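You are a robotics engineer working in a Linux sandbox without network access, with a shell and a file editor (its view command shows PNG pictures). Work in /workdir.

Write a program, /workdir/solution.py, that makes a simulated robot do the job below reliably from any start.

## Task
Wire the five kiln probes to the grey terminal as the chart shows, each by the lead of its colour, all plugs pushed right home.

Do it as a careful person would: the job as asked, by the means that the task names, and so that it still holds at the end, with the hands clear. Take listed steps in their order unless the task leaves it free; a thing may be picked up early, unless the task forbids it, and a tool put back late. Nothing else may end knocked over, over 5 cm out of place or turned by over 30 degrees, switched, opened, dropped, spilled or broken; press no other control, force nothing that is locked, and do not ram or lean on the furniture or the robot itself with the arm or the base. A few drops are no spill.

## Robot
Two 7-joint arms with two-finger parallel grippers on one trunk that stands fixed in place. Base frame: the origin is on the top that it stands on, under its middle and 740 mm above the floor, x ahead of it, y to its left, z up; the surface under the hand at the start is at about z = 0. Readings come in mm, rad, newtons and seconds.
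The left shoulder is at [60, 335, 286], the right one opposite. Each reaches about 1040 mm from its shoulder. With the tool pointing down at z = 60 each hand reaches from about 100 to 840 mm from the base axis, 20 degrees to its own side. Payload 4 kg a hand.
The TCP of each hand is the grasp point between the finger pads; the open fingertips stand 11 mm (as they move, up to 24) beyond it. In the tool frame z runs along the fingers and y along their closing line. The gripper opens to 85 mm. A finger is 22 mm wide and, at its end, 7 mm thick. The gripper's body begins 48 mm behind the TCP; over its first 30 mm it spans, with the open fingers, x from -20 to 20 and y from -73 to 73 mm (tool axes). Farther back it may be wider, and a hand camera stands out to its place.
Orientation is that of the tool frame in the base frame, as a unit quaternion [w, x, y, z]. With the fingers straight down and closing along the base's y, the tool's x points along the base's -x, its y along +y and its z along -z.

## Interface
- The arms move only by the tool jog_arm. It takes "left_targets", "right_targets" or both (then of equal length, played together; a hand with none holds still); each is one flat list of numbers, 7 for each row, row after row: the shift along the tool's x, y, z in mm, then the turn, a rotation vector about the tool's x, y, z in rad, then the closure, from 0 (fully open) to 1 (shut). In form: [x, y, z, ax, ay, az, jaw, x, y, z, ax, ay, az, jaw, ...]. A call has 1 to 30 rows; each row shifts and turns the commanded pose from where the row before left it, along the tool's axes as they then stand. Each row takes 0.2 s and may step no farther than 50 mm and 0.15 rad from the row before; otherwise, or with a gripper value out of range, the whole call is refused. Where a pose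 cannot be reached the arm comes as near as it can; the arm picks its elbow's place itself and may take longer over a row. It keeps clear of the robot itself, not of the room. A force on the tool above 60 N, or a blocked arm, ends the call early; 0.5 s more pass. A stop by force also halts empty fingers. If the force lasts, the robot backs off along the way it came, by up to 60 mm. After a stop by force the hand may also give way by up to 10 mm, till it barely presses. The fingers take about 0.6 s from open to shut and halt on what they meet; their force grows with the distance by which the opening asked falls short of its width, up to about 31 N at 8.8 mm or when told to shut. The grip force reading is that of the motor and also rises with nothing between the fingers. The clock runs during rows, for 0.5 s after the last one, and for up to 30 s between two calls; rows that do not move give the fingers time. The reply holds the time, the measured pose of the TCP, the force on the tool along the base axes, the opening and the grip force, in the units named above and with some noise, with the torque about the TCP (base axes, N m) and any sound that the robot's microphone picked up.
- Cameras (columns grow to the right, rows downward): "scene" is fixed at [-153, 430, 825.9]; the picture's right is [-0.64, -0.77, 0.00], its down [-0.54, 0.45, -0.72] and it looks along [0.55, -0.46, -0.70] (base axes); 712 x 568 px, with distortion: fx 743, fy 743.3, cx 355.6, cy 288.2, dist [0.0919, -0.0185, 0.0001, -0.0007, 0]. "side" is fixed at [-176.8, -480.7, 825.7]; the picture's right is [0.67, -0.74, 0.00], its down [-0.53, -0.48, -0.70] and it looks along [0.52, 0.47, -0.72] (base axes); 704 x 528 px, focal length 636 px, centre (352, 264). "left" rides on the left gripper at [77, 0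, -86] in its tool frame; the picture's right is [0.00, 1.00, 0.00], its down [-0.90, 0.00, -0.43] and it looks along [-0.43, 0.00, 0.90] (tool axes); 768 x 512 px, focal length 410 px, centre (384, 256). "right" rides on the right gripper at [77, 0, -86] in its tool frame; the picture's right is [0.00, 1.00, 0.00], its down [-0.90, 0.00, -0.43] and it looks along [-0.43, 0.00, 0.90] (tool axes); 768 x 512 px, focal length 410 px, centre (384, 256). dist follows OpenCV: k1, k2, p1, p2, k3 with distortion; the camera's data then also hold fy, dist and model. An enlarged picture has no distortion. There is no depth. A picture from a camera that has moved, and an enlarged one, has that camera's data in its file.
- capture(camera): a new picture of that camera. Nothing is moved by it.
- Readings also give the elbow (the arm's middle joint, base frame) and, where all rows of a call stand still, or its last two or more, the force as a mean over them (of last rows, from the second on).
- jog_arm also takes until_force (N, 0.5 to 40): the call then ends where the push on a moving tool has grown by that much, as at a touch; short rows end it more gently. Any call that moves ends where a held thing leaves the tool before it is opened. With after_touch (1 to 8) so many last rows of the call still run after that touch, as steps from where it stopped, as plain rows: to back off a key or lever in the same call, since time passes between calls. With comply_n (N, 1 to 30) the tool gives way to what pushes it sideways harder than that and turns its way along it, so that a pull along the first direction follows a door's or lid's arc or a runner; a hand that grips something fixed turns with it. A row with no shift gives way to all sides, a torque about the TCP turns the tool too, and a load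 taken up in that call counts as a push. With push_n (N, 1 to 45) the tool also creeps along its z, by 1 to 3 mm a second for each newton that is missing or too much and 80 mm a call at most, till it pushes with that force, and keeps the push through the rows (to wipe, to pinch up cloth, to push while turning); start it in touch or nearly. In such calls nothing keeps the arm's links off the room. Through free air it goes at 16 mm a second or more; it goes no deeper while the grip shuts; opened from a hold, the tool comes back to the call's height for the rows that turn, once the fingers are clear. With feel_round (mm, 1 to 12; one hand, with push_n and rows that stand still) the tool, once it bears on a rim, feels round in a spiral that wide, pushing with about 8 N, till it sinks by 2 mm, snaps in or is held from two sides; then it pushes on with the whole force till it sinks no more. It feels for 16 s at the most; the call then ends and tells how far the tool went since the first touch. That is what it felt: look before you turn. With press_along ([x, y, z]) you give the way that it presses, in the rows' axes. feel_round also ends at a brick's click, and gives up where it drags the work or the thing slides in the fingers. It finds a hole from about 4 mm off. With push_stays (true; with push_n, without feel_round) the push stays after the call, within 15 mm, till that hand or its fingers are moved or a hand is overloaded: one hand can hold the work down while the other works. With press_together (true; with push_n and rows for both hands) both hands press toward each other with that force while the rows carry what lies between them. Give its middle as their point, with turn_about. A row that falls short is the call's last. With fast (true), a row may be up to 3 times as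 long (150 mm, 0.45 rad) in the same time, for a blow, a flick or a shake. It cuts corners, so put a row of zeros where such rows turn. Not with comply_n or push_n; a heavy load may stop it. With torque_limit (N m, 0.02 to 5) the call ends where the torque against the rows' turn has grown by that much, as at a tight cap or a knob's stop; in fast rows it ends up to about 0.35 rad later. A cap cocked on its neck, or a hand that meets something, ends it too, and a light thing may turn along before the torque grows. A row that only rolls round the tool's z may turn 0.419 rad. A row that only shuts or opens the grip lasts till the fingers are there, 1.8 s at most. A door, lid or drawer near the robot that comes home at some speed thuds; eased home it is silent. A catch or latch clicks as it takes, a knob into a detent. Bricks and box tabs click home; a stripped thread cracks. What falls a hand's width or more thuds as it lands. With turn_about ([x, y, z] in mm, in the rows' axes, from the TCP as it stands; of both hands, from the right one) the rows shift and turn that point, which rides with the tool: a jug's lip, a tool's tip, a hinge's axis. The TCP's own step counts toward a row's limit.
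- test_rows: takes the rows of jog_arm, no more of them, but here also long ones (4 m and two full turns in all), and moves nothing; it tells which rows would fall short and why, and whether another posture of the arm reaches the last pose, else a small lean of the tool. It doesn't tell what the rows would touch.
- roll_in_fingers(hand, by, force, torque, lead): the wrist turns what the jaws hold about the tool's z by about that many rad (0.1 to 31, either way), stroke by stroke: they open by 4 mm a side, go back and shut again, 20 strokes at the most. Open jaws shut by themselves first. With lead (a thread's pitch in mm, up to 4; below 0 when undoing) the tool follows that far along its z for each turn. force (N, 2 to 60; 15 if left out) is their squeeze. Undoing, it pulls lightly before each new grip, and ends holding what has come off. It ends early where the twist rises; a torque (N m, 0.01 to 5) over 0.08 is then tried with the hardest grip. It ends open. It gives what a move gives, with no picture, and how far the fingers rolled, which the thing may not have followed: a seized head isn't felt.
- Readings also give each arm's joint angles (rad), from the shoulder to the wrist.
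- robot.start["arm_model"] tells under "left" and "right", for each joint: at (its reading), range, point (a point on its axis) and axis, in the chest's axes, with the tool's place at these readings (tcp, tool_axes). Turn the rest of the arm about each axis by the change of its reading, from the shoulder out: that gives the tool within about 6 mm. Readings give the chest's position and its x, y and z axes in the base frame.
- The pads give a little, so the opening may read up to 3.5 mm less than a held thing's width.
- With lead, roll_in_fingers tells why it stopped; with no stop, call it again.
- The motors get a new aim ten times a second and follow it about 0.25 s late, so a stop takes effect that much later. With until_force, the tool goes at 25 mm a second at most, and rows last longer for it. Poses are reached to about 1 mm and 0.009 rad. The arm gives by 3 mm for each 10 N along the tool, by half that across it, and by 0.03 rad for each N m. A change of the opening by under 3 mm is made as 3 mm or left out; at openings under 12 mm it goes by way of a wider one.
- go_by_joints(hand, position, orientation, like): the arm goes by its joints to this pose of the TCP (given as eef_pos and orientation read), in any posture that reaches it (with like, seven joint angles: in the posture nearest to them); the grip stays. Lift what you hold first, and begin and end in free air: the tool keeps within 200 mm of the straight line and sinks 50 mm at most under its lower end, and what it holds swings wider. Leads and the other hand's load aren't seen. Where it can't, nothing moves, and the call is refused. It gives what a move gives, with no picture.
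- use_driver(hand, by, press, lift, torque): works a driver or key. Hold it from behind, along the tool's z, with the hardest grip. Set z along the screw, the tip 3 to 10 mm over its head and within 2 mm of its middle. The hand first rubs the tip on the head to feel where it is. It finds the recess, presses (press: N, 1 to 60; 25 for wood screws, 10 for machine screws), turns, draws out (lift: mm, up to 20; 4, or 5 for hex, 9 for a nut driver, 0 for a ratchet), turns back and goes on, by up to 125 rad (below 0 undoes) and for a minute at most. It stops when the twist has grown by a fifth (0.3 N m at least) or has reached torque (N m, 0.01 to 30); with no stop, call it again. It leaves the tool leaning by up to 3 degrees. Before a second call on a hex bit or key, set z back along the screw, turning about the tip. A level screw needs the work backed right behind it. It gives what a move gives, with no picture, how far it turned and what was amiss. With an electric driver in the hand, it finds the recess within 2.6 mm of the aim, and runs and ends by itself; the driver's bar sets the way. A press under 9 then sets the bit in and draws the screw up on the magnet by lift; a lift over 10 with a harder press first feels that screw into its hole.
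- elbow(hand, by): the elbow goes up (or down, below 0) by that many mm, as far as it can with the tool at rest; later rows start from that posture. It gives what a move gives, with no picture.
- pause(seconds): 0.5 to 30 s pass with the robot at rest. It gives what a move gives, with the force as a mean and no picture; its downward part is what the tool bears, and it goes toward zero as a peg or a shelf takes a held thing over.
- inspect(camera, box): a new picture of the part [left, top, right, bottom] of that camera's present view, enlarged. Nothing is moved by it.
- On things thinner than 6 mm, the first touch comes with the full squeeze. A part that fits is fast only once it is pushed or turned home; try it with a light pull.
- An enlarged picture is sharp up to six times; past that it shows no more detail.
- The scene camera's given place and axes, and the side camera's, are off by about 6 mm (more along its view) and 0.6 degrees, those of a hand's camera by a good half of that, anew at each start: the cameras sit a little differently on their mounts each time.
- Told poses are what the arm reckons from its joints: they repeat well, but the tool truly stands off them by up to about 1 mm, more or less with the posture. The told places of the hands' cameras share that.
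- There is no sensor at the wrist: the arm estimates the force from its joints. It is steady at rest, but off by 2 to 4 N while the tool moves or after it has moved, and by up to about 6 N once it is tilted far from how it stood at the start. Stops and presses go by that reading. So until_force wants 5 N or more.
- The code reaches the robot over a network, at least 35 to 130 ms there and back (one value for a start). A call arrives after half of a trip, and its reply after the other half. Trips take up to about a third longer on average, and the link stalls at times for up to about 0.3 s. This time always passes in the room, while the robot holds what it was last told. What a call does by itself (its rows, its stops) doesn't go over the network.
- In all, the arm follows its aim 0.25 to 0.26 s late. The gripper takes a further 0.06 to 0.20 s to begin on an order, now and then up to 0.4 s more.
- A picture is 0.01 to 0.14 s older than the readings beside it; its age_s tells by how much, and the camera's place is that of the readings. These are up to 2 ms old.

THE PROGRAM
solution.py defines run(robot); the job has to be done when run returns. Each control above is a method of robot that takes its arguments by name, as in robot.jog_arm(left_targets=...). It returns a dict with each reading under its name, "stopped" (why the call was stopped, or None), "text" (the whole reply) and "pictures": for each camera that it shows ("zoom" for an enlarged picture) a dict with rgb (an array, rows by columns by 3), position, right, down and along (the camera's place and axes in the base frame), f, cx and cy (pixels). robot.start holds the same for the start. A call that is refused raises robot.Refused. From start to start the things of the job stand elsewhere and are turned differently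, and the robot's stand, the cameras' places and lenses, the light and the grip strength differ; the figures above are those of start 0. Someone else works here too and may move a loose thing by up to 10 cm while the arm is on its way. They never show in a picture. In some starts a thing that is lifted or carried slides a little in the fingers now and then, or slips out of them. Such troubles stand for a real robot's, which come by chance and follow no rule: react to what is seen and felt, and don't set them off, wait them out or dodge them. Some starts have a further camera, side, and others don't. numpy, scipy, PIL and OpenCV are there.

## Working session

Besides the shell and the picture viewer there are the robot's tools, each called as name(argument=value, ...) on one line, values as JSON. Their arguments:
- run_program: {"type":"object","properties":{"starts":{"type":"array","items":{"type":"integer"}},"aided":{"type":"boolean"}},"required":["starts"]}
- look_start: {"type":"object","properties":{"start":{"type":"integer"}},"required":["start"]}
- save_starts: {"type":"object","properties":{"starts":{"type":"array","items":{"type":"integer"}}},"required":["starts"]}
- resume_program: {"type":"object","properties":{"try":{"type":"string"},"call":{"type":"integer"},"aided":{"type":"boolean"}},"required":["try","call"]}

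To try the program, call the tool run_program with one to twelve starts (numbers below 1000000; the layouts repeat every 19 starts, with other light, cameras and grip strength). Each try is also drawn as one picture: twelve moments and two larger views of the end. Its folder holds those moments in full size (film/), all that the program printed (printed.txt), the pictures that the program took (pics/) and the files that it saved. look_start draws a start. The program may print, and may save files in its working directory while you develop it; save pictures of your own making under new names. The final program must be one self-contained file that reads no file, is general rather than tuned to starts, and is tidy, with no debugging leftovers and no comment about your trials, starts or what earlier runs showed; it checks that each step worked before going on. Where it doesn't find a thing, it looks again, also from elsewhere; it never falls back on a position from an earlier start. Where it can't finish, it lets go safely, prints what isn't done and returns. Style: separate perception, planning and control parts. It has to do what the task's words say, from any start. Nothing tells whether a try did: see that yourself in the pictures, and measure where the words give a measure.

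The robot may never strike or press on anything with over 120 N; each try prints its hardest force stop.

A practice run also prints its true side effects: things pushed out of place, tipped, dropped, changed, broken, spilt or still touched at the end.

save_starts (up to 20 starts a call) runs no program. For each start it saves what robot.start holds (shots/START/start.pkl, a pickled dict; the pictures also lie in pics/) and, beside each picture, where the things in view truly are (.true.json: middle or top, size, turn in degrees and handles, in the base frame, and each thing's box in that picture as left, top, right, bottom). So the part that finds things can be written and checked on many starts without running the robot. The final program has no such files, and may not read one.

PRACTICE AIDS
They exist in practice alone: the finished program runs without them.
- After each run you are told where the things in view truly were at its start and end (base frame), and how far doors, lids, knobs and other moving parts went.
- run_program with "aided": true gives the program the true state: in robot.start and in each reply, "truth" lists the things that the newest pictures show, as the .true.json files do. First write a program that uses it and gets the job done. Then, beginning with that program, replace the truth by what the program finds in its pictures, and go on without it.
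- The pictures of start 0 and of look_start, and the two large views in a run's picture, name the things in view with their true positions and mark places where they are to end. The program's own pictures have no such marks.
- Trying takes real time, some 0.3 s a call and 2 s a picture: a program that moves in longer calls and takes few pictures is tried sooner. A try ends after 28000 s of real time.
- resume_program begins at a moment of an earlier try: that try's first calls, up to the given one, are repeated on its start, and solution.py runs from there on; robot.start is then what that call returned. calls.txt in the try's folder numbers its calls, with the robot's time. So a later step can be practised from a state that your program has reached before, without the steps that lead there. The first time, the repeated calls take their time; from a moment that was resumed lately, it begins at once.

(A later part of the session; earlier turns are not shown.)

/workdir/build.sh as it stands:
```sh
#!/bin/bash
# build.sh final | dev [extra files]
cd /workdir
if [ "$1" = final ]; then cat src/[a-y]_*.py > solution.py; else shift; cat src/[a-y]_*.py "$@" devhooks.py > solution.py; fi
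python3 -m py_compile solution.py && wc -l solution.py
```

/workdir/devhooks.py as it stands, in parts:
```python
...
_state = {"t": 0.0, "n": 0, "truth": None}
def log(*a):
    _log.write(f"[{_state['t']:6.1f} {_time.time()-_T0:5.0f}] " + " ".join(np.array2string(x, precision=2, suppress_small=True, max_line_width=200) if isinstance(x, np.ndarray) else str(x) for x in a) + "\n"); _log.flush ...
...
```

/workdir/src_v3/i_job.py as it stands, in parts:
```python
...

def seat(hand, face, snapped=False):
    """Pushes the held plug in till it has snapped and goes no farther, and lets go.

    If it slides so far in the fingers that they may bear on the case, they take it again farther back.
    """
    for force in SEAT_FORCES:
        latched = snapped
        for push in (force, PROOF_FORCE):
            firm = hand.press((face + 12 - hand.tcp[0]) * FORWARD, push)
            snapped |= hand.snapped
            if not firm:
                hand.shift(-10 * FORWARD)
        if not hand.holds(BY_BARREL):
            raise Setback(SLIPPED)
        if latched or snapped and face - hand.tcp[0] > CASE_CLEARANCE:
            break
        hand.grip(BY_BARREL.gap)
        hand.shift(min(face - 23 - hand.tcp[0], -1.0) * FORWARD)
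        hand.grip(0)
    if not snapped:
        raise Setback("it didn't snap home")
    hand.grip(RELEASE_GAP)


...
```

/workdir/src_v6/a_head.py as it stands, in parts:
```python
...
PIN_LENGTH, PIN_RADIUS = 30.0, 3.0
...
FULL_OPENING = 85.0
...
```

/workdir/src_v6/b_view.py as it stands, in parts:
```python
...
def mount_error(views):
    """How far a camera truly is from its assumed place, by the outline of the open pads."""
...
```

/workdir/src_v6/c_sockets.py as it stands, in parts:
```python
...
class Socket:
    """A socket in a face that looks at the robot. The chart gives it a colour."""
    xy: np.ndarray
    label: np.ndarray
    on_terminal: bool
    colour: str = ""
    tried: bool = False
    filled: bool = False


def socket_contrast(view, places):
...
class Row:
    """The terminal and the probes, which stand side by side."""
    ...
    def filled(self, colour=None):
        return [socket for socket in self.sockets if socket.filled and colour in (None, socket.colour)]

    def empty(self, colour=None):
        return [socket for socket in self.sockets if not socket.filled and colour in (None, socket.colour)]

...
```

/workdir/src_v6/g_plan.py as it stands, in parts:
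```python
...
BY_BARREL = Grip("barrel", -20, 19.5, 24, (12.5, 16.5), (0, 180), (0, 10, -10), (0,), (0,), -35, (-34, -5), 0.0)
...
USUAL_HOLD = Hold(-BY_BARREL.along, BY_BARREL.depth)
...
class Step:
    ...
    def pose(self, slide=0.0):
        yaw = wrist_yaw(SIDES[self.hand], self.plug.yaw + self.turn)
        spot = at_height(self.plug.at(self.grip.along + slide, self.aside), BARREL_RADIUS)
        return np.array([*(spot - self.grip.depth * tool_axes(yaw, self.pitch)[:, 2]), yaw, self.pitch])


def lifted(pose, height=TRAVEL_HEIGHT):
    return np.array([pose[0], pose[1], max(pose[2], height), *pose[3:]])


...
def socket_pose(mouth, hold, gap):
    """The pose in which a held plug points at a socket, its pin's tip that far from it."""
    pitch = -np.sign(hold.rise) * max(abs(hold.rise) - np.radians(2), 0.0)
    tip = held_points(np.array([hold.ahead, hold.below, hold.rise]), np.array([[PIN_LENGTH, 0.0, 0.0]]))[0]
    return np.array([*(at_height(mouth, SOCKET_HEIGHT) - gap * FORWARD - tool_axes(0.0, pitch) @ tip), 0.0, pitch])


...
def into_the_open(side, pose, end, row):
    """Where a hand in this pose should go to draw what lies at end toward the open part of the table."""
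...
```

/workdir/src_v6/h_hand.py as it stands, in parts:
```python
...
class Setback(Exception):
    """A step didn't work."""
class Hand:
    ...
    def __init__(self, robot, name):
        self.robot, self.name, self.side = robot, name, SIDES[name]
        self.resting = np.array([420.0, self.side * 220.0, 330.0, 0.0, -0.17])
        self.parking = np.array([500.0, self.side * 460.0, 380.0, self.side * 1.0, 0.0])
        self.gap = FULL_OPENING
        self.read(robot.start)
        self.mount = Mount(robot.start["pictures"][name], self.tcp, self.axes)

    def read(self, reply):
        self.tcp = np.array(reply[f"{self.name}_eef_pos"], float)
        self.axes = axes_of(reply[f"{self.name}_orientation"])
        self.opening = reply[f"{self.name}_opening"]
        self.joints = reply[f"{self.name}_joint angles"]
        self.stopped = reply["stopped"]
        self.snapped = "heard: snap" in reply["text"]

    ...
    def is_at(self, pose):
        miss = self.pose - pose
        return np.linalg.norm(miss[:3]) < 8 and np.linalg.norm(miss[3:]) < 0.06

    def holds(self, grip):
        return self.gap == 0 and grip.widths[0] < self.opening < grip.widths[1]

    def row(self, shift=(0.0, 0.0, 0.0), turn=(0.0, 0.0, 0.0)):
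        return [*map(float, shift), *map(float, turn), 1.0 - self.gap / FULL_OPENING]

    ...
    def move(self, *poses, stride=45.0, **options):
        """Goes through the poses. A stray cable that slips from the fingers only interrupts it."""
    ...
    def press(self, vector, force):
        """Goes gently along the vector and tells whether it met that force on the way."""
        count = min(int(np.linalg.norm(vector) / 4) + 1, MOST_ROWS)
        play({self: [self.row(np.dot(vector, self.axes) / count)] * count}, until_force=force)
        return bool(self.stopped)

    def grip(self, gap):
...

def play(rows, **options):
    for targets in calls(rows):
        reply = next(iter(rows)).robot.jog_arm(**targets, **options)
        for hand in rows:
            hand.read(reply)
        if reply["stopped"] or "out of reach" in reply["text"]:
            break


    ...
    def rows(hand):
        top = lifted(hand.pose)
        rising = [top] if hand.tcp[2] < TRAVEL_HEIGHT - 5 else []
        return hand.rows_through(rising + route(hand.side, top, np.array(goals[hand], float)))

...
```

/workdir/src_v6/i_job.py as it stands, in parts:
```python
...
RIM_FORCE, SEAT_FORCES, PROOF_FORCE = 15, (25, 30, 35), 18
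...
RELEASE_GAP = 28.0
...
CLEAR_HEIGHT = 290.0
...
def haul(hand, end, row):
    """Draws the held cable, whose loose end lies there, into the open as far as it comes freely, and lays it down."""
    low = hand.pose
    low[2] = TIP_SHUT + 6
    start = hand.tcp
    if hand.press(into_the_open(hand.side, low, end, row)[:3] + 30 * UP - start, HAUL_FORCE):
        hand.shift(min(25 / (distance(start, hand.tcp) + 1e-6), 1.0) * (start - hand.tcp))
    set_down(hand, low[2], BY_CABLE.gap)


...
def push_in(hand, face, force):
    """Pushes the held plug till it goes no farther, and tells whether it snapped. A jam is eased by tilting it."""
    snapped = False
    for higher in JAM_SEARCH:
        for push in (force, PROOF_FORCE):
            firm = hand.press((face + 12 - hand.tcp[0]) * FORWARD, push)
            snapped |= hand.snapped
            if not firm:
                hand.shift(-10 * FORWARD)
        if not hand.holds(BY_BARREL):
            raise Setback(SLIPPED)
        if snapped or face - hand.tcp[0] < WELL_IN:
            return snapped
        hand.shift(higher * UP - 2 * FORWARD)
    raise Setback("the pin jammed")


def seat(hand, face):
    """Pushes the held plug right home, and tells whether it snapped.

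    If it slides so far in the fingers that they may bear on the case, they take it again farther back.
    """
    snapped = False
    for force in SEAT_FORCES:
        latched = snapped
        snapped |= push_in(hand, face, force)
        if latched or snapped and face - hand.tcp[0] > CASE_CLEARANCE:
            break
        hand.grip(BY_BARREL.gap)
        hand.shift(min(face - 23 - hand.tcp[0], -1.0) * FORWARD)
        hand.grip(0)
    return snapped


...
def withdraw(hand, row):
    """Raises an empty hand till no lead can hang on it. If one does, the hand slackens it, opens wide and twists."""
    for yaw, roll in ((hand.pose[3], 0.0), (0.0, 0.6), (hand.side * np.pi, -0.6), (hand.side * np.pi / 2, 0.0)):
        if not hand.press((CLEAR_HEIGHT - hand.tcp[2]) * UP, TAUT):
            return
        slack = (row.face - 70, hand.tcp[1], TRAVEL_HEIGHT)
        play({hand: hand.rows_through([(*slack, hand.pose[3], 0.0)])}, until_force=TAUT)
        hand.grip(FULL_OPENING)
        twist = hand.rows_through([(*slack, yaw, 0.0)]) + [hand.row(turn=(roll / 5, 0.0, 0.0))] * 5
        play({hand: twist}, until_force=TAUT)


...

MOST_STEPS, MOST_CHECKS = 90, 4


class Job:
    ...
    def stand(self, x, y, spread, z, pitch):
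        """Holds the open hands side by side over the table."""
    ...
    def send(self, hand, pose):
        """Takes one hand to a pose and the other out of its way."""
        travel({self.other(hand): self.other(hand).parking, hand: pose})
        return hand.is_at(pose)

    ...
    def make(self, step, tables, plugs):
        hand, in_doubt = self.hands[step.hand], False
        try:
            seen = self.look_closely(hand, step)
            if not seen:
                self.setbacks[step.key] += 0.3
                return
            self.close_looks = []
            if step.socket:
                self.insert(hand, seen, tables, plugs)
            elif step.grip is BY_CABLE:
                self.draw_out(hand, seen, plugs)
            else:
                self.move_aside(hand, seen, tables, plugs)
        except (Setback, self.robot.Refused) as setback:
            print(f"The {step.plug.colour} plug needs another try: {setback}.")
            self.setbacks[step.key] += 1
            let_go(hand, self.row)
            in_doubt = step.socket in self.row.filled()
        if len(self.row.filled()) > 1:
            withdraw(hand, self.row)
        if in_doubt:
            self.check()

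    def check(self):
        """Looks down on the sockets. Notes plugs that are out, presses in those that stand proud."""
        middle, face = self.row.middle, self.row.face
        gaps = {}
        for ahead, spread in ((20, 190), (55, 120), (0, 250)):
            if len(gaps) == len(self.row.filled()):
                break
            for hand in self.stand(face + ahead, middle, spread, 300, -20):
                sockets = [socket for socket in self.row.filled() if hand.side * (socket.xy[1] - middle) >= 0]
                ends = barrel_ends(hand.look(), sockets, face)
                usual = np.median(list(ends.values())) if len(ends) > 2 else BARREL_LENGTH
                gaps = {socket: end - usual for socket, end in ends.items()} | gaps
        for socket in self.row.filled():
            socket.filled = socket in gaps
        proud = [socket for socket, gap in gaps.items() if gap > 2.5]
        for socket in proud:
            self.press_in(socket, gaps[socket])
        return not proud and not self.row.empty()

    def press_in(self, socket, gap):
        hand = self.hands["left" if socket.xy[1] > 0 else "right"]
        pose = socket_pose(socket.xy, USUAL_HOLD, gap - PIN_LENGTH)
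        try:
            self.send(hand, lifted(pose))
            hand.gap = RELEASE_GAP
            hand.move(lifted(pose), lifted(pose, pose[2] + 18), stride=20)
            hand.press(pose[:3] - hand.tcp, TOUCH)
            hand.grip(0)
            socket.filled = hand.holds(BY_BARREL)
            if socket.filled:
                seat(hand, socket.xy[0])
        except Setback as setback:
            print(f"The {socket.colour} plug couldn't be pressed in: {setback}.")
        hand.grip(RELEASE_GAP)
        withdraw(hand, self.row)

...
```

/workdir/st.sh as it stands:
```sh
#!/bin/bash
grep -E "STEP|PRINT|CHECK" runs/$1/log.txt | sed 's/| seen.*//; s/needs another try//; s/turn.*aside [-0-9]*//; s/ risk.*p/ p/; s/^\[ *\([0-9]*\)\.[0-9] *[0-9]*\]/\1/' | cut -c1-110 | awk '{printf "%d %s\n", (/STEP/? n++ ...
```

```bash
cd /workdir && cat x_jam.py x_half.py; ls -d runs/02*; head -5 runs/022*/log.txt | cut -c1-200; grep ROW runs/019_start190/log.txt; tail -3 runs/019_start190/calls.txt | cut -c1-200; grep -n "^ *38[3-9]" runs/019_start190/calls.txt | cut -c1-150; sed -n 505,514p runs/019_start190/log.txt | cut -c1-130; ./st.sh 019_start190 1 14 | cut -c1-120
```

```text
def run(robot):
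    name = "right"
    hand = Hand.__new__(Hand); hand.robot, hand.name, hand.side, hand.gap = robot, name, -1.0, 28
    last = {}
    rd = hand.read
    def read(r):
        rd(r); last["r"] = r
    hand.read = read
    read(robot.start)
    def show(tag):
        r = last["r"]
        print(tag, hand.tcp, np.degrees(hand.pose[3:]).round(), "F", r[name + "_force"], "op", hand.opening, (hand.stopped or "")[:30])
    def snap(tag):
        ims = [robot.capture(camera=name)["pictures"][name]["rgb"]]
        for cam in ("scene", "side"):
            if cam in robot.start["pictures"] or cam == "scene":
                try: p = robot.capture(camera=cam)["pictures"][cam]
                except robot.Refused: continue
                d = hand.tcp - p["position"]; z = d @ p["along"]
                u, v = p["cx"] + p["f"] * (d @ p["right"]) / z, p["cy"] + p["f"] * (d @ p["down"]) / z
                ims.append(robot.inspect(camera=cam, box=[int(u - 55), int(v - 55), int(u + 55), int(v + 55)])["pictures"]["zoom"]["rgb"])
        ims = [cv2.resize(i, (i.shape[1] * 512 // i.shape[0], 512)) for i in ims]
        cv2.imwrite(f"my_{tag}.png", ((np.hstack(ims) / 255) ** 0.7 * 255).astype(np.uint8)[..., ::-1])
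    show("start")
    exec(PLAN)

PLAN = '''
hand.press(200 * UP, 20); show("up")
for k, roll in enumerate((0.0, 0.6, -0.6)):
    play({hand: hand.rows_through([(390, hand.tcp[1], 125, hand.pose[3], 0)])}, until_force=TAUT); show("slack")
    hand.gap = 85
    play({hand: [hand.row(turn=(roll / 5, 0, 0))] * 5}, until_force=TAUT); show("rolled")
    s = hand.press((290 - hand.tcp[2]) * UP, 20); show("up"); snap("abc"[k])
    if not s: break
'''


_seat = seat
_cnt = [0]
def seat(hand, face):
    if __import__("sys")._getframe(1).f_code.co_name == "plug_in":
        _cnt[0] += 1
        if _cnt[0] == 1:
            hand.grip(28); hand.shift(25 * UP); hand.grip(0); raise Setback(SLIPPED)
        if _cnt[0] == 2:
            hand.press(8 * FORWARD, 10); raise Setback("it didn't snap home")
        if _cnt[0] == 3:
            hand.press(12 * FORWARD, 10); hand.grip(28); hand.shift(25 * UP); hand.grip(0); raise Setback(SLIPPED)
    return _seat(hand, face)
_choose = Job.choose
def _c(self):
    if _cnt[0] >= 4:
        self.check(); raise Setback("test over")
    return _choose(self)
Job.choose = _c
runs/020_start190
runs/021_start190
runs/022_start190
[  11.3    24] ROW 459.7692307692308 [('red', 459.3, 350.0), ('yellow', 460.2, 274.9), ('green', 461.0, 199.5), ('blue', 456.8, -319.4), ('black', 456.6, -214.5), ('red', 462.6, 48.0), ('yellow', 463.1, -2.6), ('green', 462.0, 98.8), ('blue', 456.2, -49.4), ('black', 456.3, -99.6)]
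1018 2200.4 s capture
1019 2200.8 s capture
1020 2202.4 s jog_arm
383:383 773.7 s jog_arm
384:384 781.5 s jog_arm
385:385 784.3 s jog_arm
386:386 788.1 s jog_arm
387:387 789.4 s jog_arm
388:388 789.5 s capture
389:389 789.8 s capture
[ 770.1  1491] #382   jog r 15 {'until_force': 20} [391.6, -105.4, 118.0] yaw -0.3 pitch 0.3 F [1.0, -0.9, -0.4] op 27.9 0.2 q [ 0
[ 773.7  1499] #383   jog r 30 {'until_force': 20} [390.2, -111.0, 171.5] yaw -1.3 pitch -0.7 F [0.9, -2.5, -10.0] op 27.9 0.3 q [
[ 781.5  1515] #384   jog r 27 {'until_force': 20} [390.5, -109.7, 118.4] yaw -179.8 pitch -0.2 F [0.6, -0.1, 0.1] op 27.9 0.5 q [
[ 784.3  1521] #385   jog l 25  [420.0, 200.1, 380.6] yaw 0.1 pitch -22.1 F [0.7, 1.0, -0.5] op 85.2 0.1 q [-0.11  0.53 -0.7   1.1
[ 784.3  1521] #385   jog r 25  [397.5, -142.8, 202.9] yaw -109.2 pitch -9.1 F [-0.8, -0.4, 1.9] op 27.9 0.0 q [ 0.65  0.25  0.32 
[ 788.1  1524] #386   jog r 16  [419.1, -199.2, 376.8] yaw -0.2 pitch -22.4 F [-0.2, 0.7, 1.8] op 27.9 0.0 q [ 0.29  0.45  0.04  1
[ 789.4  1525] #387   jog l 1  [420.1, 200.2, 380.5] yaw 0.2 pitch -22.1 F [0.9, 0.9, -0.7] op 85.2 0.1 q [-0.11  0.53 -0.7   1.11
[ 789.4  1525] #387   jog r 1  [418.9, -198.8, 376.9] yaw -0.2 pitch -22.5 F [-0.6, 0.0, 2.0] op 85.2 0.0 q [ 0.29  0.45  0.04  1.
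[ 789.4  1526] #388 PIC p097 capture {'camera': 'left'}
[ 789.4  1528] #389 PIC p098 capture {'camera': 'right'}
1 44 STEP left red barrel at [334. 341.] yaw 81  -> [459. 350.] cost -1.42 p015 
2 92 STEP left black ends at [426. 233.] yaw 90  -> None cost -0.10 p019 
3 132 STEP left green barrel at [305. 246.] yaw 75  -> [461. 200.] cost 0.64 p022 
3 175 PRINT The green plug : it sits badly in the fingers.
4 190 STEP left green barrel at [309.  59.] yaw 66  -> [461. 200.] cost 0.19 p026 
5 237 STEP right green barrel at [ 314. -205.] yaw -90  -> [462.  99.] cost -1.36 p030 
6 294 STEP right black ends at [ 405. -309.] yaw -112  -> None cost 0.70 p034 
7 335 STEP right black barrel at [ 311. -245.] yaw -90  -> [ 457. -215.] cost 0.44 p037 
8 383 STEP left black barrel at [307. 181.] yaw 127  -> [ 456. -100.] cost 2.96 p041 
8 421 PRINT The black plug : the hand was held back.
9 436 STEP right black barrel at [208.  69.] yaw -98  -> [ 456. -100.] cost -0.25 p044 
9 480 PRINT The black plug : it slipped out of the fingers.
9 494 CHECK p047 [('red', 30.0), ('green', 28.0), ('red', 27.5), ('green', 27.5)]
9 494 CHECK p048 [('black', 31.0), ('black', -1.0)]
9 496 CHECK p049 [('red', 30.5), ('green', 29.0), ('red', 28.0), ('green', 28.0)]
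9 496 CHECK p050 [('black', 31.5), ('black', -1.0)]
9 498 CHECK p051 [('red', 30.0), ('green', 28.0), ('red', 27.5), ('green', 27.5)]
9 498 CHECK p052 [('black', 30.5), ('black', -1.0)]
10 500 STEP left black barrel at [381. -81.] yaw 34  -> [ 456. -100.] cost -2.03 p054 
10 533 PRINT The black plug : it slipped out of the fingers.
10 547 CHECK p057 [('red', 30.5), ('green', 28.0), ('red', 28.0), ('green', 28.0)]
10 547 CHECK p058 [('black', 31.0), ('black', -1.0)]
10 548 CHECK p059 [('red', 31.0), ('green', 29.0), ('red', 28.5), ('green', 28.5)]
10 548 CHECK p060 [('black', 31.0), ('black', -1.0)]
10 550 CHECK p061 [('red', 29.5), ('green', 27.5), ('red', 27.5), ('green', 27.5)]
10 550 CHECK p062 [('black', 31.0), ('black', -1.0)]
11 553 STEP right black ends at [ 378. -106.] yaw 3  -> None cost -1.48 p064 
12 592 STEP right black ends at [305. -81.] yaw 83  -> None cost 1.19 p067 
13 598 STEP right black barrel at [ 302. -115.] yaw -106  -> [456. -99.] cost 0.96 p070 
14 606 STEP left black ends at [308. -86.] yaw 78  -> None cost 1.29 p073 head: cannot open 'runs/022*/log.txt' for reading: No such file or directory
```

```bash
cd /workdir && cat > x_press.py <<'E'


def _states(tag):
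    log(tag, [(t["name"][:-5], *t["centre"], t["tilt"], t["yaw"]) for t in _state["truth"] or [] if t["name"].endswith("plug") and t["centre"][0] > 440])

def run(robot):
    r2 = robot.capture(camera="left"); r3 = robot.capture(camera="right")
    robot.start = dict(robot.start); robot.start["pictures"] = {"left": r2["pictures"]["left"], "right": r3["pictures"]["right"]}
    job = Job(robot)
    for h in job.hands.values(): h.mount.error = mount_error([h.look()])
    S = [('red', 459.3, 350.0), ('yellow', 460.2, 274.9), ('green', 461.0, 199.5), ('blue', 456.8, -319.4), ('black', 456.6, -214.5), ('red', 462.6, 50.0), ('yellow', 463.1, -2.6), ('green', 462.0, 100), ('blue', 456.2, -49.4), ('black', 456.3, -99.6)]
    job.row = Row([Socket(np.array(s[1:], float), None, k > 4, s[0], filled=k in (0, 2, 4, 5, 7)) for k, s in enumerate(S)])
    def look(tag):
        job.stand(480, 0, 190, 300, -20); robot.capture(camera="scene"); _states(tag)
    look("BEFORE")
    for s in job.row.filled():
        job.press_in(s, 0.0)
        robot.capture(camera="scene"); _states(f"AFTER {s.colour} {s.xy[1]} {s.filled}")
E
./build.sh dev x_press.py
```

```text
1725 solution.py
```

resume_program(try="019_start190", call=387, aided=true)

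```text
start 190: the program ran to its end; ended at 972 s after 116 calls; force stops 1, the hardest at 66 N; side effects: none; picture: runs/023_start190/film.png
truly, at the start (base frame, mm): red lead middle [337.0, -18.0, 3.0]; red plug middle [333.0, 242.0, 7.0], turned 1.0 degrees; red plug middle [339.0, -277.0, 7.0], turned -180.0 degrees; yellow lead middle [165.0, -3.0, 3.0]; yellow plug middle [143.0, 256.0, 7.0], turned -176.0 degrees; yellow plug middle [188.0, -262.0, 7.0], turned 5.0 degrees; green lead middle [295.0, -13.0, 3.0]; green plug middle [288.0, 247.0, 7.0], turned -179.0 degrees; green plug middle [302.0, -273.0, 7.0], turned 2.0 degrees; black lead middle [417.0, -31.0, 3.0]; black plug middle [425.0, 229.0, 7.0], turned 178.0 degrees; black plug middle [412.0, -291.0, 7.0], turned -1.0 degrees; blue lead middle [267.0, -135.0, 3.0]; blue plug middle [242.0, 123.0, 7.0], turned 6.0 degrees; blue plug middle [291.0, -394.0, 7.0], turned -175.0 degrees; wiring chart middle [715.0, -57.0, 133.0], turned -90.0 degrees
truly, at the end (base frame, mm): red lead middle [401.0, 143.0, 69.0]; red plug middle [455.0, 350.0, 50.0], turned -89.0 degrees; red plug middle [455.0, 50.0, 50.0], turned -94.0 degrees; yellow lead middle [165.0, -3.0, 3.0]; yellow plug middle [143.0, 256.0, 7.0], turned -176.0 degrees; yellow plug middle [188.0, -262.0, 7.0], turned 5.0 degrees; green lead middle [380.0, 78.0, 31.0]; green plug middle [455.0, 200.0, 50.0], turned 90.0 degrees; green plug middle [455.0, 100.0, 50.0], turned 92.0 degrees; black lead middle [413.0, -104.0, 106.0]; black plug middle [455.0, -100.0, 50.0], turned -91.0 degrees; black plug middle [455.0, -215.0, 50.0], turned -92.0 degrees; blue lead middle [262.0, -136.0, 3.0]; blue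 plug middle [243.0, 124.0, 8.0], turned 10.0 degrees; blue plug middle [292.0, -394.0, 8.0], turned 165.0 degrees; wiring chart middle [715.0, -57.0, 133.0], turned -90.0 degrees
```

```bash
cd /workdir && grep "BEFORE\|AFTER\|snap\|PRINT\|Trace" runs/023_start190/log.txt | sed 's/q \[[^]]*\]//' | cut -c1-330; sed -n '/BEFORE/,/AFTER red/p' runs/023_start190/log.txt | sed 's/q \[[^]]*\]//' | cut -c1-170
```

```text
[ 792.3   165] BEFORE [('red', 454.0, 350.0, 50.0, 90, -89.0), ('red', 455.0, 50.0, 50.0, 91, -95.0), ('green', 455.0, 200.0, 50.0, 90, 90.0), ('green', 455.0, 100.0, 50.0, 90, 90.0), ('black', 455.0, -100.0, 50.0, 90, -91.0), ('black', 455.0, -215.0, 50.0, 91, -93.0)]
[ 828.4   214] AFTER red 350.0 True [('red', 455.0, 350.0, 50.0, 90, -89.0), ('red', 455.0, 50.0, 50.0, 91, -94.0), ('green', 455.0, 200.0, 50.0, 90, 90.0), ('green', 455.0, 100.0, 50.0, 90, 90.0), ('black', 455.0, -100.0, 50.0, 90, -91.0), ('black', 455.0, -215.0, 50.0, 91, -93.0)]
[ 863.5   252] AFTER green 199.5 True [('red', 455.0, 350.0, 50.0, 90, -89.0), ('red', 455.0, 50.0, 50.0, 91, -94.0), ('green', 455.0, 200.0, 50.0, 90, 89.0), ('green', 455.0, 100.0, 50.0, 90, 90.0), ('black', 455.0, -100.0, 50.0, 90, -91.0), ('black', 455.0, -215.0, 50.0, 91, -93.0)]
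[ 901.0   305] AFTER black -214.5 True [('red', 455.0, 350.0, 50.0, 90, -89.0), ('red', 455.0, 50.0, 50.0, 91, -94.0), ('green', 455.0, 200.0, 50.0, 90, 89.0), ('green', 455.0, 100.0, 50.0, 90, 90.0), ('black', 455.0, -100.0, 50.0, 90, -91.0), ('black', 455.0, -215.0, 50.0, 91, -92.0)]
[ 937.4   347] AFTER red 50.0 True [('red', 455.0, 350.0, 50.0, 90, -89.0), ('red', 455.0, 50.0, 50.0, 91, -94.0), ('green', 455.0, 200.0, 50.0, 90, 89.0), ('green', 455.0, 100.0, 50.0, 90, 90.0), ('black', 455.0, -100.0, 50.0, 90, -91.0), ('black', 455.0, -215.0, 50.0, 91, -92.0)]
[ 971.7   388] AFTER green 100.0 True [('red', 455.0, 350.0, 50.0, 90, -89.0), ('red', 455.0, 50.0, 50.0, 91, -94.0), ('green', 455.0, 200.0, 50.0, 90, 90.0), ('green', 455.0, 100.0, 50.0, 91, 92.0), ('black', 455.0, -100.0, 50.0, 90, -91.0), ('black', 455.0, -215.0, 50.0, 91, -92.0)]
[ 792.3   165] BEFORE [('red', 454.0, 350.0, 50.0, 90, -89.0), ('red', 455.0, 50.0, 50.0, 91, -95.0), ('green', 455.0, 200.0, 50.0, 90, 90.0), ('green', 455.0, 100.0, 50.
[ 794.6   167] #7   jog l 8  [440.2, 349.5, 129.9] yaw -0.1 pitch 0.2 F [-0.6, -0.3, -0.6] op 85.2 0.1   
[ 794.6   167] #7   jog r 8  [500.2, -459.9, 381.2] yaw -57.4 pitch -0.3 F [-0.2, -1.2, 0.0] op 85.2 0.1   
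[ 795.9   168] #8   jog l 4  [439.1, 350.0, 87.1] yaw 0.3 pitch 0.1 F [-0.6, 0.2, -0.2] op 27.6 0.1   
[ 797.5   169] #9   jog l 5 {'until_force': 6} [439.5, 350.1, 69.7] yaw 0.3 pitch 0.2 F [-1.3, 0.8, -1.0] op 27.6 0.0   
[ 798.6   172] #10   jog l 1  [439.3, 350.1, 69.7] yaw 0.3 pitch 0.2 F [-1.5, 0.7, -0.8] op 14.7 25.7   
[ 800.5   176] #11   jog l 9 {'until_force': 25} [443.6, 350.5, 68.2] yaw 0.5 pitch -2.1 F [1.7, 0.8, -1.7] op 14.7 25.7  stopped in row 7 (left hand): force  
[ 802.0   179] #12   jog l 7 {'until_force': 18} [443.8, 350.5, 68.1] yaw 0.3 pitch -2.6 F [-1.8, 0.7, -1.7] op 14.7 25.3  stopped in row 5 (left hand): force  
[ 803.0   180] #13   jog l 1  [444.0, 350.3, 69.4] yaw 0.3 pitch -2.1 F [-1.4, 0.7, -1.4] op 23.7 0.0   
[ 803.7   181] #14   jog l 1  [436.4, 350.8, 68.9] yaw 0.3 pitch -2.1 F [-0.9, 0.0, -1.4] op 23.7 0.1   
[ 804.7   183] #15   jog l 1  [436.2, 350.6, 68.7] yaw 0.3 pitch -2.2 F [-1.4, -0.3, -1.5] op 14.7 25.3   
[ 806.9   188] #16   jog l 9 {'until_force': 30} [445.3, 350.2, 66.4] yaw 0.1 pitch -4.4 F [-1.1, 0.2, -0.3] op 14.7 25.9  stopped in row 8 (left hand): force  
[ 808.3   190] #17   jog l 7 {'until_force': 18} [445.3, 350.3, 66.4] yaw 0.1 pitch -4.4 F [-0.8, -0.1, -0.5] op 14.7 25.8  stopped in row 4 (left hand): force  
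[ 809.3   192] #18   jog l 1  [445.4, 350.2, 66.5] yaw 0.1 pitch -4.4 F [-0.4, 0.1, -0.6] op 24.3 0.0   
[ 810.0   192] #19   jog l 1  [436.4, 350.8, 66.4] yaw 0.2 pitch -4.4 F [0.9, 0.1, -1.7] op 24.3 0.0   
[ 811.2   194] #20   jog l 1  [436.2, 349.9, 66.1] yaw 0.2 pitch -4.4 F [0.1, 0.2, -1.6] op 14.7 25.5   
[ 813.6   198] #21   jog l 9 {'until_force': 35} [444.1, 350.3, 64.2] yaw 0.1 pitch -6.5 F [-1.2, -0.4, -1.4] op 14.4 26.1  stopped in row 9 (left hand): force  
[ 815.0   200] #22   jog l 7 {'until_force': 18} [444.1, 350.3, 64.2] yaw 0.1 pitch -6.5 F [-0.8, -0.3, -1.4] op 14.4 25.8  stopped in row 4 (left hand): force  
[ 815.9   201] #23   jog l 1  [444.2, 350.3, 64.3] yaw 0.1 pitch -6.5 F [-0.2, -0.4, -1.2] op 24.3 0.1   
[ 816.7   202] #24   jog l 1  [435.9, 350.5, 64.0] yaw 0.1 pitch -6.5 F [-0.3, -0.2, -1.3] op 24.3 0.0   
[ 817.8   204] #25   jog l 1  [435.9, 350.4, 64.1] yaw 0.2 pitch -6.5 F [-0.1, -0.8, -1.2] op 14.7 25.7   
[ 818.8   206] #26   jog l 1  [435.9, 350.4, 64.1] yaw 0.2 pitch -6.5 F [-0.1, -0.3, -1.3] op 28.5 0.0   
[ 828.4   213] #27   jog l 30 {'until_force': 20} [434.3, 350.2, 290.6] yaw 0.2 pitch -6.4 F [0.3, -1.2, -1.0] op 28.5 0.0   
[ 828.4   214] #28 PIC p006 capture {'camera': 'scene'}
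[ 828.4   214] AFTER red 350.0 True [('red', 455.0, 350.0, 50.0, 90, -89.0), ('red', 455.0, 50.0, 50.0, 91, -94.0), ('green', 455.0, 200.0, 50.0, 90, 90.0), ('green', 455
```

```bash
cd /workdir && python3 - <<'E'
def sub(p,*pairs):
    s=open(p).read()
    for a,b in pairs:
        assert s.count(a)==1,(p,a,s.count(a)); s=s.replace(a,b)
    open(p,'w').write(s)
sub('src/c_sockets.py',("    filled: bool = False\n","    filled: bool = False\n    strained: bool = False\n"))
sub('src/h_hand.py',
("        self.gap = FULL_OPENING\n        self.read(robot.start)","        self.gap = FULL_OPENING\n        self.tugged = False\n        self.read(robot.start)"),
("""        play({self: [self.row(np.dot(vector, self.axes) / count)] * count}, until_force=force)
        return bool(self.stopped)
""","""        play({self: [self.row(np.dot(vector, self.axes) / count)] * count}, feeling=True, until_force=force)
        return bool(self.stopped)

    def pull(self, vector, force):
        \"\"\"Goes gently along the vector and tells whether a lead held it back with that force.\"\"\"
        held_back = self.press(vector, force)
        self.tugged |= held_back
        return held_back
"""),
("""def play(rows, **options):
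""","""def play(rows, feeling=False, **options):
    \"\"\"Runs the rows. Unless the hand is feeling for a contact, a stop counts as a tug at some lead.\"\"\"
"""),
("            hand.read(reply)\n","            hand.read(reply)\n            hand.tugged |= bool(hand.stopped) and not feeling\n"))
sub('src/i_job.py',
("    if hand.press(into_the_open(","    if hand.pull(into_the_open("),
("        if not hand.press((CLEAR_HEIGHT","        if not hand.pull((CLEAR_HEIGHT"),
("def seat(hand, face):","def seat(hand, face, snapped=False):"),
("""    \"\"\"
    snapped = False
    for force in SEAT_FORCES:""","""    \"\"\"
    for force in SEAT_FORCES:"""),
("""            withdraw(hand, self.row)
        if in_doubt:
            self.check()
""","""            withdraw(hand, self.row)
        self.note_tugs()
        if in_doubt:
            self.check()

    def note_tugs(self):
        \"\"\"A tug at a lead may draw any plug back by less than the cameras can see.\"\"\"
        for hand in self.hands.values():
            for socket in self.row.filled():
                socket.strained |= hand.tugged
            hand.tugged = False
"""),
("""        \"\"\"Looks down on the sockets. Notes plugs that are out, presses in those that stand proud.\"\"\"""",
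"""        \"\"\"Looks down on the sockets and tells whether all is done.

        Notes plugs that are out. Presses in those that stand proud and, once all are in, those that were strained.
        \"\"\""""),
("""        proud = [socket for socket, gap in gaps.items() if gap > 2.5]
        for socket in proud:
            self.press_in(socket, gaps[socket])
        return not proud and not self.row.empty()
""","""        all_in = not self.row.empty()
        due = [socket for socket, gap in gaps.items() if gap > PROUD or socket.strained and all_in]
        for socket in sorted(due, key=lambda socket: socket.xy[1]):
            self.press_in(socket, gaps[socket])
        return all_in and not due
"""),
("MOST_STEPS, MOST_CHECKS = 90, 4\n","MOST_STEPS, MOST_CHECKS = 90, 5\nPROUD = 2.5\n"),
("""        pose = socket_pose(socket.xy, USUAL_HOLD, gap - PIN_LENGTH)
        try:
""","""        pose = socket_pose(socket.xy, USUAL_HOLD, gap - PIN_LENGTH)
        socket.strained = False
        try:
"""),
("""            socket.filled = hand.holds(BY_BARREL)
            if socket.filled:
                seat(hand, socket.xy[0])
""","""            socket.filled = hand.opening > BY_BARREL.widths[0] or not hand.is_at(pose)
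            if not hand.holds(BY_BARREL):
                raise Setback("the fingers didn't get hold of it")
            seat(hand, socket.xy[0], snapped=gap <= PROUD)
"""))
E
grep -n "def press_in" -A24 src/i_job.py
```

```text
398:    def press_in(self, socket, gap):
399-        hand = self.hands["left" if socket.xy[1] > 0 else "right"]
400-        pose = socket_pose(socket.xy, USUAL_HOLD, gap - PIN_LENGTH)
401-        socket.strained = False
402-        try:
403-            self.send(hand, lifted(pose))
404-            hand.gap = RELEASE_GAP
405-            hand.move(lifted(pose), lifted(pose, pose[2] + 18), stride=20)
406-            hand.press(pose[:3] - hand.tcp, TOUCH)
407-            hand.grip(0)
408-            socket.filled = hand.opening > BY_BARREL.widths[0] or not hand.is_at(pose)
409-            if not hand.holds(BY_BARREL):
410-                raise Setback("the fingers didn't get hold of it")
411-            seat(hand, socket.xy[0], snapped=gap <= PROUD)
412-        except Setback as setback:
413-            print(f"The {socket.colour} plug couldn't be pressed in: {setback}.")
414-        hand.grip(RELEASE_GAP)
415-        withdraw(hand, self.row)
416-
417-    def wire(self):
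418-        self.rest()
419-        checks = 0
420-        for _ in range(MOST_STEPS):
421-            step, tables, plugs = self.choose() if self.row.empty() else (None, [], [])
422-            if step:
```

```bash
cd /workdir && python3 - <<'E'
p='src/i_job.py'; s=open(p).read()
a="""            self.send(hand, lifted(pose))
            hand.gap = RELEASE_GAP
            hand.move(lifted(pose), lifted(pose, pose[2] + 18), stride=20)
"""
b="""            self.send(hand, lifted(pose, CLEAR_HEIGHT))
            hand.gap = RELEASE_GAP
            hand.move(lifted(pose), lifted(pose, pose[2] + 18), stride=25)
"""
assert a in s; open(p,'w').write(s.replace(a,b))
E
cat > x_strain.py <<'E'


_nt = Job.note_tugs
def _n(self):
    if any(h.tugged for h in self.hands.values()): log("TUG")
    _nt(self)
    for s in self.row.filled(): s.strained = True
Job.note_tugs = _n
_pi = Job.press_in
def _p(self, socket, gap):
    log("PRESS", socket.colour, socket.xy, gap); _pi(self, socket, gap)
Job.press_in = _p
E
./build.sh dev x_strain.py
```

```text
1743 solution.py
```

run_program(starts=[215,216,218,221,225,226], aided=true)

```text
start 215: the program ran to its end; ended at 876 s after 415 calls; force stops 1, the hardest at 60 N; side effects: none; picture: runs/024_start215/film.png
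truly, at the start (base frame, mm): red lead middle [385.0, 27.0, 5.0]; red plug middle [417.0, 283.0, 7.0], turned -12.0 degrees; red plug middle [340.0, -226.0, 7.0], turned 172.0 degrees; yellow lead middle [202.0, 136.0, 3.0]; yellow plug middle [207.0, 396.0, 7.0], turned 179.0 degrees; yellow plug middle [198.0, -124.0, 7.0], turned 0.0 degrees; green lead middle [362.0, -114.0, 5.0]; green plug middle [402.0, 142.0, 7.0], turned -179.0 degrees; green plug middle [302.0, -366.0, 7.0], turned -15.0 degrees; black lead middle [353.0, 6.0, 4.0]; black plug middle [313.0, 263.0, 8.0], turned -3.0 degrees; black plug middle [390.0, -251.0, 7.0], turned -177.0 degrees; blue lead middle [321.0, 128.0, 3.0]; blue plug middle [322.0, 388.0, 7.0], turned 2.0 degrees; blue plug middle [316.0, -131.0, 7.0], turned 179.0 degrees; wiring chart middle [704.0, -76.0, 133.0], turned -93.0 degrees
truly, at the end (base frame, mm): red lead middle [390.0, 162.0, 39.0]; red plug middle [455.0, 350.0, 50.0], turned -89.0 degrees; red plug middle [455.0, 50.0, 50.0], turned -90.0 degrees; yellow lead middle [374.0, 131.0, 24.0]; yellow plug middle [455.0, 275.0, 50.0], turned 85.0 degrees; yellow plug middle [455.0, 0.0, 50.0], turned 96.0 degrees; green lead middle [398.0, 71.0, 34.0]; green plug middle [455.0, 200.0, 50.0], turned 88.0 degrees; green plug middle [455.0, 100.0, 50.0], turned 91.0 degrees; black lead middle [392.0, -72.0, 37.0]; black plug middle [455.0, -100.0, 50.0], turned -90.0 degrees; black plug middle [455.0, -215.0, 50.0], turned -90.0 degrees; blue lead middle [392.0, -127.0, 41.0]; blue plug middle [455.0, -50.0, 50.0], turned -89.0 degrees; blue plug middle [455.0, -320.0, 50.0], turned -91.0 degrees; wiring chart middle [704.0, -76.0, 133.0], turned -93.0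 degrees
The red plug needs another try: the fingers missed it.
The red plug needs another try: the fingers missed it.
All five probes are wired.

start 216: the program ran to its end; ended at 981 s after 464 calls; force stops 0; side effects: none; picture: runs/024_start216/film.png
truly, at the start (base frame, mm): red lead middle [425.0, 83.0, 3.0]; red plug middle [419.0, 343.0, 7.0], turned 2.0 degrees; red plug middle [430.0, -177.0, 7.0], turned -179.0 degrees; yellow lead middle [165.0, -2.0, 3.0]; yellow plug middle [148.0, 258.0, 7.0], turned -176.0 degrees; yellow plug middle [184.0, -261.0, 7.0], turned 5.0 degrees; green lead middle [287.0, -7.0, 3.0]; green plug middle [288.0, 253.0, 7.0], turned 179.0 degrees; green plug middle [287.0, -267.0, 7.0], turned 0.0 degrees; black lead middle [392.0, -83.0, 3.0]; black plug middle [397.0, 177.0, 7.0], turned 178.0 degrees; black plug middle [388.0, -343.0, 7.0], turned -1.0 degrees; blue lead middle [236.0, 79.0, 3.0]; blue plug middle [233.0, 339.0, 7.0], turned 1.0 degrees; blue plug middle [236.0, -181.0, 7.0], turned 180.0 degrees; wiring chart middle [700.0, -60.0, 133.0], turned -87.0 degrees
truly, at the end (base frame, mm): red lead middle [363.0, 172.0, 17.0]; red plug middle [455.0, 350.0, 50.0], turned -85.0 degrees; red plug middle [455.0, 50.0, 50.0], turned -91.0 degrees; yellow lead middle [332.0, 138.0, 25.0]; yellow plug middle [455.0, 275.0, 50.0], turned 59.0 degrees; yellow plug middle [455.0, 0.0, 50.0], turned 96.0 degrees; green lead middle [321.0, 131.0, 21.0]; green plug middle [455.0, 200.0, 50.0], turned -89.0 degrees; green plug middle [455.0, 100.0, 50.0], turned -110.0 degrees; black lead middle [389.0, -79.0, 26.0]; black plug middle [455.0, -100.0, 50.0], turned -89.0 degrees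; black plug middle [455.0, -215.0, 50.0], turned 94.0 degrees; blue lead middle [330.0, -187.0, 23.0]; blue plug middle [455.0, -50.0, 50.0], turned -89.0 degrees; blue plug middle [455.0, -320.0, 50.0], turned 109.0 degrees; wiring chart middle [700.0, -60.0, 133.0], turned -87.0 degrees
The green plug needs another try: it slipped out of the fingers.
The yellow plug needs another try: there is no free place within reach.
All five probes are wired.

start 218: the program ran to its end; ended at 1062 s after 452 calls; force stops 0; side effects: none; picture: runs/024_start218/film.png
truly, at the start (base frame, mm): red lead middle [367.0, -99.0, 4.0]; red plug middle [352.0, 152.0, 7.0], turned -9.0 degrees; red plug middle [376.0, -347.0, 7.0], turned 165.0 degrees; yellow lead middle [175.0, -6.0, 3.0]; yellow plug middle [211.0, 251.0, 7.0], turned 171.0 degrees; yellow plug middle [139.0, -264.0, 7.0], turned -7.0 degrees; green lead middle [301.0, 3.0, 3.0]; green plug middle [299.0, 264.0, 7.0], turned 180.0 degrees; green plug middle [303.0, -256.0, 7.0], turned 1.0 degrees; black lead middle [378.0, 18.0, 3.0]; black plug middle [390.0, 276.0, 7.0], turned 178.0 degrees; black plug middle [363.0, -238.0, 7.0], turned 7.0 degrees; blue lead middle [373.0, 114.0, 4.0]; blue plug middle [339.0, 370.0, 7.0], turned 7.0 degrees; blue plug middle [410.0, -143.0, 7.0], turned -175.0 degrees; wiring chart middle [692.0, -64.0, 133.0], turned -85.0 degrees
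truly, at the end (base frame, mm): red lead middle [396.0, 150.0, 31.0]; red plug middle [455.0, 350.0, 50.0], turned 90.0 degrees; red plug middle [455.0, 50.0, 50.0], turned -95.0 degrees; yellow lead middle [334.0, 141.0, 21.0]; yellow plug middle [455.0, 275.0, 50.0], turned 73.0 degrees; yellow plug middle [455.0, 0.0, 50.0], turned -95.0 degrees; green lead middle [350.0, 92.0, 23.0]; green plug middle [455.0, 200.0, 50.0], turned 74.0 degrees; green plug middle [455.0, 100.0, 50.0], turned -94.0 degrees; black lead middle [384.0, -83.0, 34.0]; black plug middle [455.0, -100.0, 50.0], turned -89.0 degrees; black plug middle [455.0, -215.0, 50.0], turned 94.0 degrees; blue lead middle [362.0, -140.0, 32.0]; blue plug middle [455.0, -50.0, 50.0], turned 91.0 degrees; blue plug middle [455.0, -320.0, 50.0], turned 89.0 degrees; wiring chart middle [692.0, -64.0, 133.0], turned -85.0 degrees
The blue plug needs another try: the hand was held back.
The green plug needs another try: the fingers missed it.
All five probes are wired.

start 221: the program ran to its end; ended at 1409 s after 574 calls; force stops 0; side effects: none; picture: runs/024_start221/film.png
truly, at the start (base frame, mm): red lead middle [231.0, -60.0, 3.0]; red plug middle [234.0, 199.0, 7.0], turned 178.0 degrees; red plug middle [234.0, -320.0, 7.0], turned 1.0 degrees; yellow lead middle [201.0, 179.0, 4.0]; yellow plug middle [202.0, 438.0, 7.0], turned -2.0 degrees; yellow plug middle [219.0, -77.0, 8.0], turned -153.0 degrees; green lead middle [209.0, 42.0, 4.0]; green plug middle [217.0, 299.0, 7.0], turned -3.0 degrees; green plug middle [206.0, -215.0, 7.0], turned -175.0 degrees; black lead middle [322.0, 97.0, 3.0]; black plug middle [307.0, 357.0, 7.0], turned -177.0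 degrees; black plug middle [340.0, -162.0, 7.0], turned 4.0 degrees; blue lead middle [121.0, 14.0, 3.0]; blue plug middle [133.0, 274.0, 7.0], turned -2.0 degrees; blue plug middle [108.0, -246.0, 7.0], turned 177.0 degrees; wiring chart middle [606.0, -15.0, 133.0], turned -93.0 degrees
truly, at the end (base frame, mm): red lead middle [279.0, 222.0, 30.0]; red plug middle [355.0, 400.0, 50.0], turned -90.0 degrees; red plug middle [355.0, 100.0, 50.0], turned -90.0 degrees; yellow lead middle [262.0, 184.0, 27.0]; yellow plug middle [355.0, 325.0, 50.0], turned -91.0 degrees; yellow plug middle [355.0, 50.0, 50.0], turned -93.0 degrees; green lead middle [294.0, 140.0, 29.0]; green plug middle [355.0, 250.0, 50.0], turned -90.0 degrees; green plug middle [355.0, 150.0, 50.0], turned 142.0 degrees; black lead middle [289.0, -106.0, 20.0]; black plug middle [355.0, -50.0, 50.0], turned -90.0 degrees; black plug middle [355.0, -165.0, 50.0], turned -90.0 degrees; blue lead middle [264.0, -100.0, 30.0]; blue plug middle [355.0, 0.0, 50.0], turned 89.0 degrees; blue plug middle [355.0, -270.0, 50.0], turned 91.0 degrees; wiring chart middle [606.0, -15.0, 133.0], turned -93.0 degrees
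The yellow plug needs another try: the arm didn't get there.
The yellow plug needs another try: the arm didn't get there.
The red plug needs another try: the arm didn't get there.
The red plug needs another try: the fingers missed it.
All five probes are wired.

start 225: the program ran to its end; ended at 836 s after 363 calls; force stops 0; side effects: none; picture: runs/024_start225/film.png
truly, at the start (base frame, mm): red lead middle [363.0, -110.0, 3.0]; red plug middle [356.0, 150.0, 7.0], turned 4.0 degrees; red plug middle [386.0, -370.0, 7.0], turned -174.0 degrees; yellow lead middle [186.0, -26.0, 3.0]; yellow plug middle [160.0, 232.0, 7.0], turned -175.0 degrees; yellow plug middle [212.0, -285.0, 7.0], turned 6.0 degrees; green lead middle [321.0, -84.0, 3.0]; green plug middle [311.0, 176.0, 7.0], turned -178.0 degrees; green plug middle [332.0, -343.0, 7.0], turned 3.0 degrees; black lead middle [376.0, -14.0, 3.0]; black plug middle [357.0, 246.0, 7.0], turned -176.0 degrees; black plug middle [397.0, -273.0, 7.0], turned 5.0 degrees; blue lead middle [231.0, 55.0, 3.0]; blue plug middle [207.0, 314.0, 7.0], turned 6.0 degrees; blue plug middle [253.0, -204.0, 7.0], turned -175.0 degrees; wiring chart middle [695.0, -55.0, 133.0], turned -94.0 degrees
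truly, at the end (base frame, mm): red lead middle [374.0, 156.0, 33.0]; red plug middle [455.0, 350.0, 50.0], turned -85.0 degrees; red plug middle [455.0, 50.0, 50.0], turned -91.0 degrees; yellow lead middle [332.0, 138.0, 25.0]; yellow plug middle [455.0, 275.0, 50.0], turned -85.0 degrees; yellow plug middle [455.0, 0.0, 50.0], turned -94.0 degrees; green lead middle [319.0, 151.0, 20.0]; green plug middle [455.0, 200.0, 50.0], turned -71.0 degrees; green plug middle [455.0, 100.0, 50.0], turned -95.0 degrees; black lead middle [357.0, -94.0, 24.0]; black plug middle [455.0, -100.0, 50.0], turned -87.0 degrees; black plug middle [455.0, -215.0, 50.0], turned 93.0 degrees; blue lead middle [331.0, -187.0, 22.0]; blue plug middle [455.0, -50.0, 50.0], turned -83.0 degrees; blue plug middle [455.0, -320.0, 50.0], turned 106.0 degrees; wiring chart middle [695.0, -55.0, 133.0], turned -94.0 degrees
All five probes are wired.

start 226: the program ran to its end; ended at 894 s after 384 calls; force stops 0; side effects: none; picture: runs/024_start226/film.png
truly, at the start (base frame, mm): red lead middle [343.0, -155.0, 4.0]; red plug middle [315.0, 104.0, 7.0], turned 5.0 degrees; red plug middle [364.0, -414.0, 7.0], turned -175.0 degrees; yellow lead middle [185.0, -109.0, 3.0]; yellow plug middle [171.0, 150.0, 7.0], turned -177.0 degrees; yellow plug middle [199.0, -369.0, 7.0], turned 4.0 degrees; green lead middle [337.0, -45.0, 5.0]; green plug middle [334.0, 211.0, 7.0], turned -2.0 degrees; green plug middle [427.0, -269.0, 8.0], turned -95.0 degrees; black lead middle [362.0, 59.0, 3.0]; black plug middle [346.0, 319.0, 7.0], turned -177.0 degrees; black plug middle [381.0, -200.0, 7.0], turned 4.0 degrees; blue lead middle [295.0, -137.0, 3.0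]; blue plug middle [268.0, 122.0, 7.0], turned 6.0 degrees; blue plug middle [322.0, -395.0, 7.0], turned -175.0 degrees; wiring chart middle [700.0, -109.0, 133.0], turned -89.0 degrees
truly, at the end (base frame, mm): red lead middle [339.0, 141.0, 25.0]; red plug middle [455.0, 300.0, 50.0], turned -90.0 degrees; red plug middle [455.0, 0.0, 50.0], turned -89.0 degrees; yellow lead middle [333.0, 93.0, 21.0]; yellow plug middle [455.0, 225.0, 50.0], turned 84.0 degrees; yellow plug middle [455.0, -50.0, 50.0], turned -96.0 degrees; green lead middle [390.0, 35.0, 33.0]; green plug middle [455.0, 150.0, 50.0], turned -84.0 degrees; green plug middle [455.0, 50.0, 50.0], turned -91.0 degrees; black lead middle [389.0, -125.0, 33.0]; black plug middle [455.0, -150.0, 50.0], turned -89.0 degrees; black plug middle [455.0, -265.0, 50.0], turned 94.0 degrees; blue lead middle [331.0, -235.0, 22.0]; blue plug middle [455.0, -100.0, 50.0], turned 11.0 degrees; blue plug middle [455.0, -370.0, 50.0], turned -96.0 degrees; wiring chart middle [700.0, -109.0, 133.0], turned -89.0 degrees
The blue plug needs another try: it sits badly in the fingers.
All five probes are wired.
```

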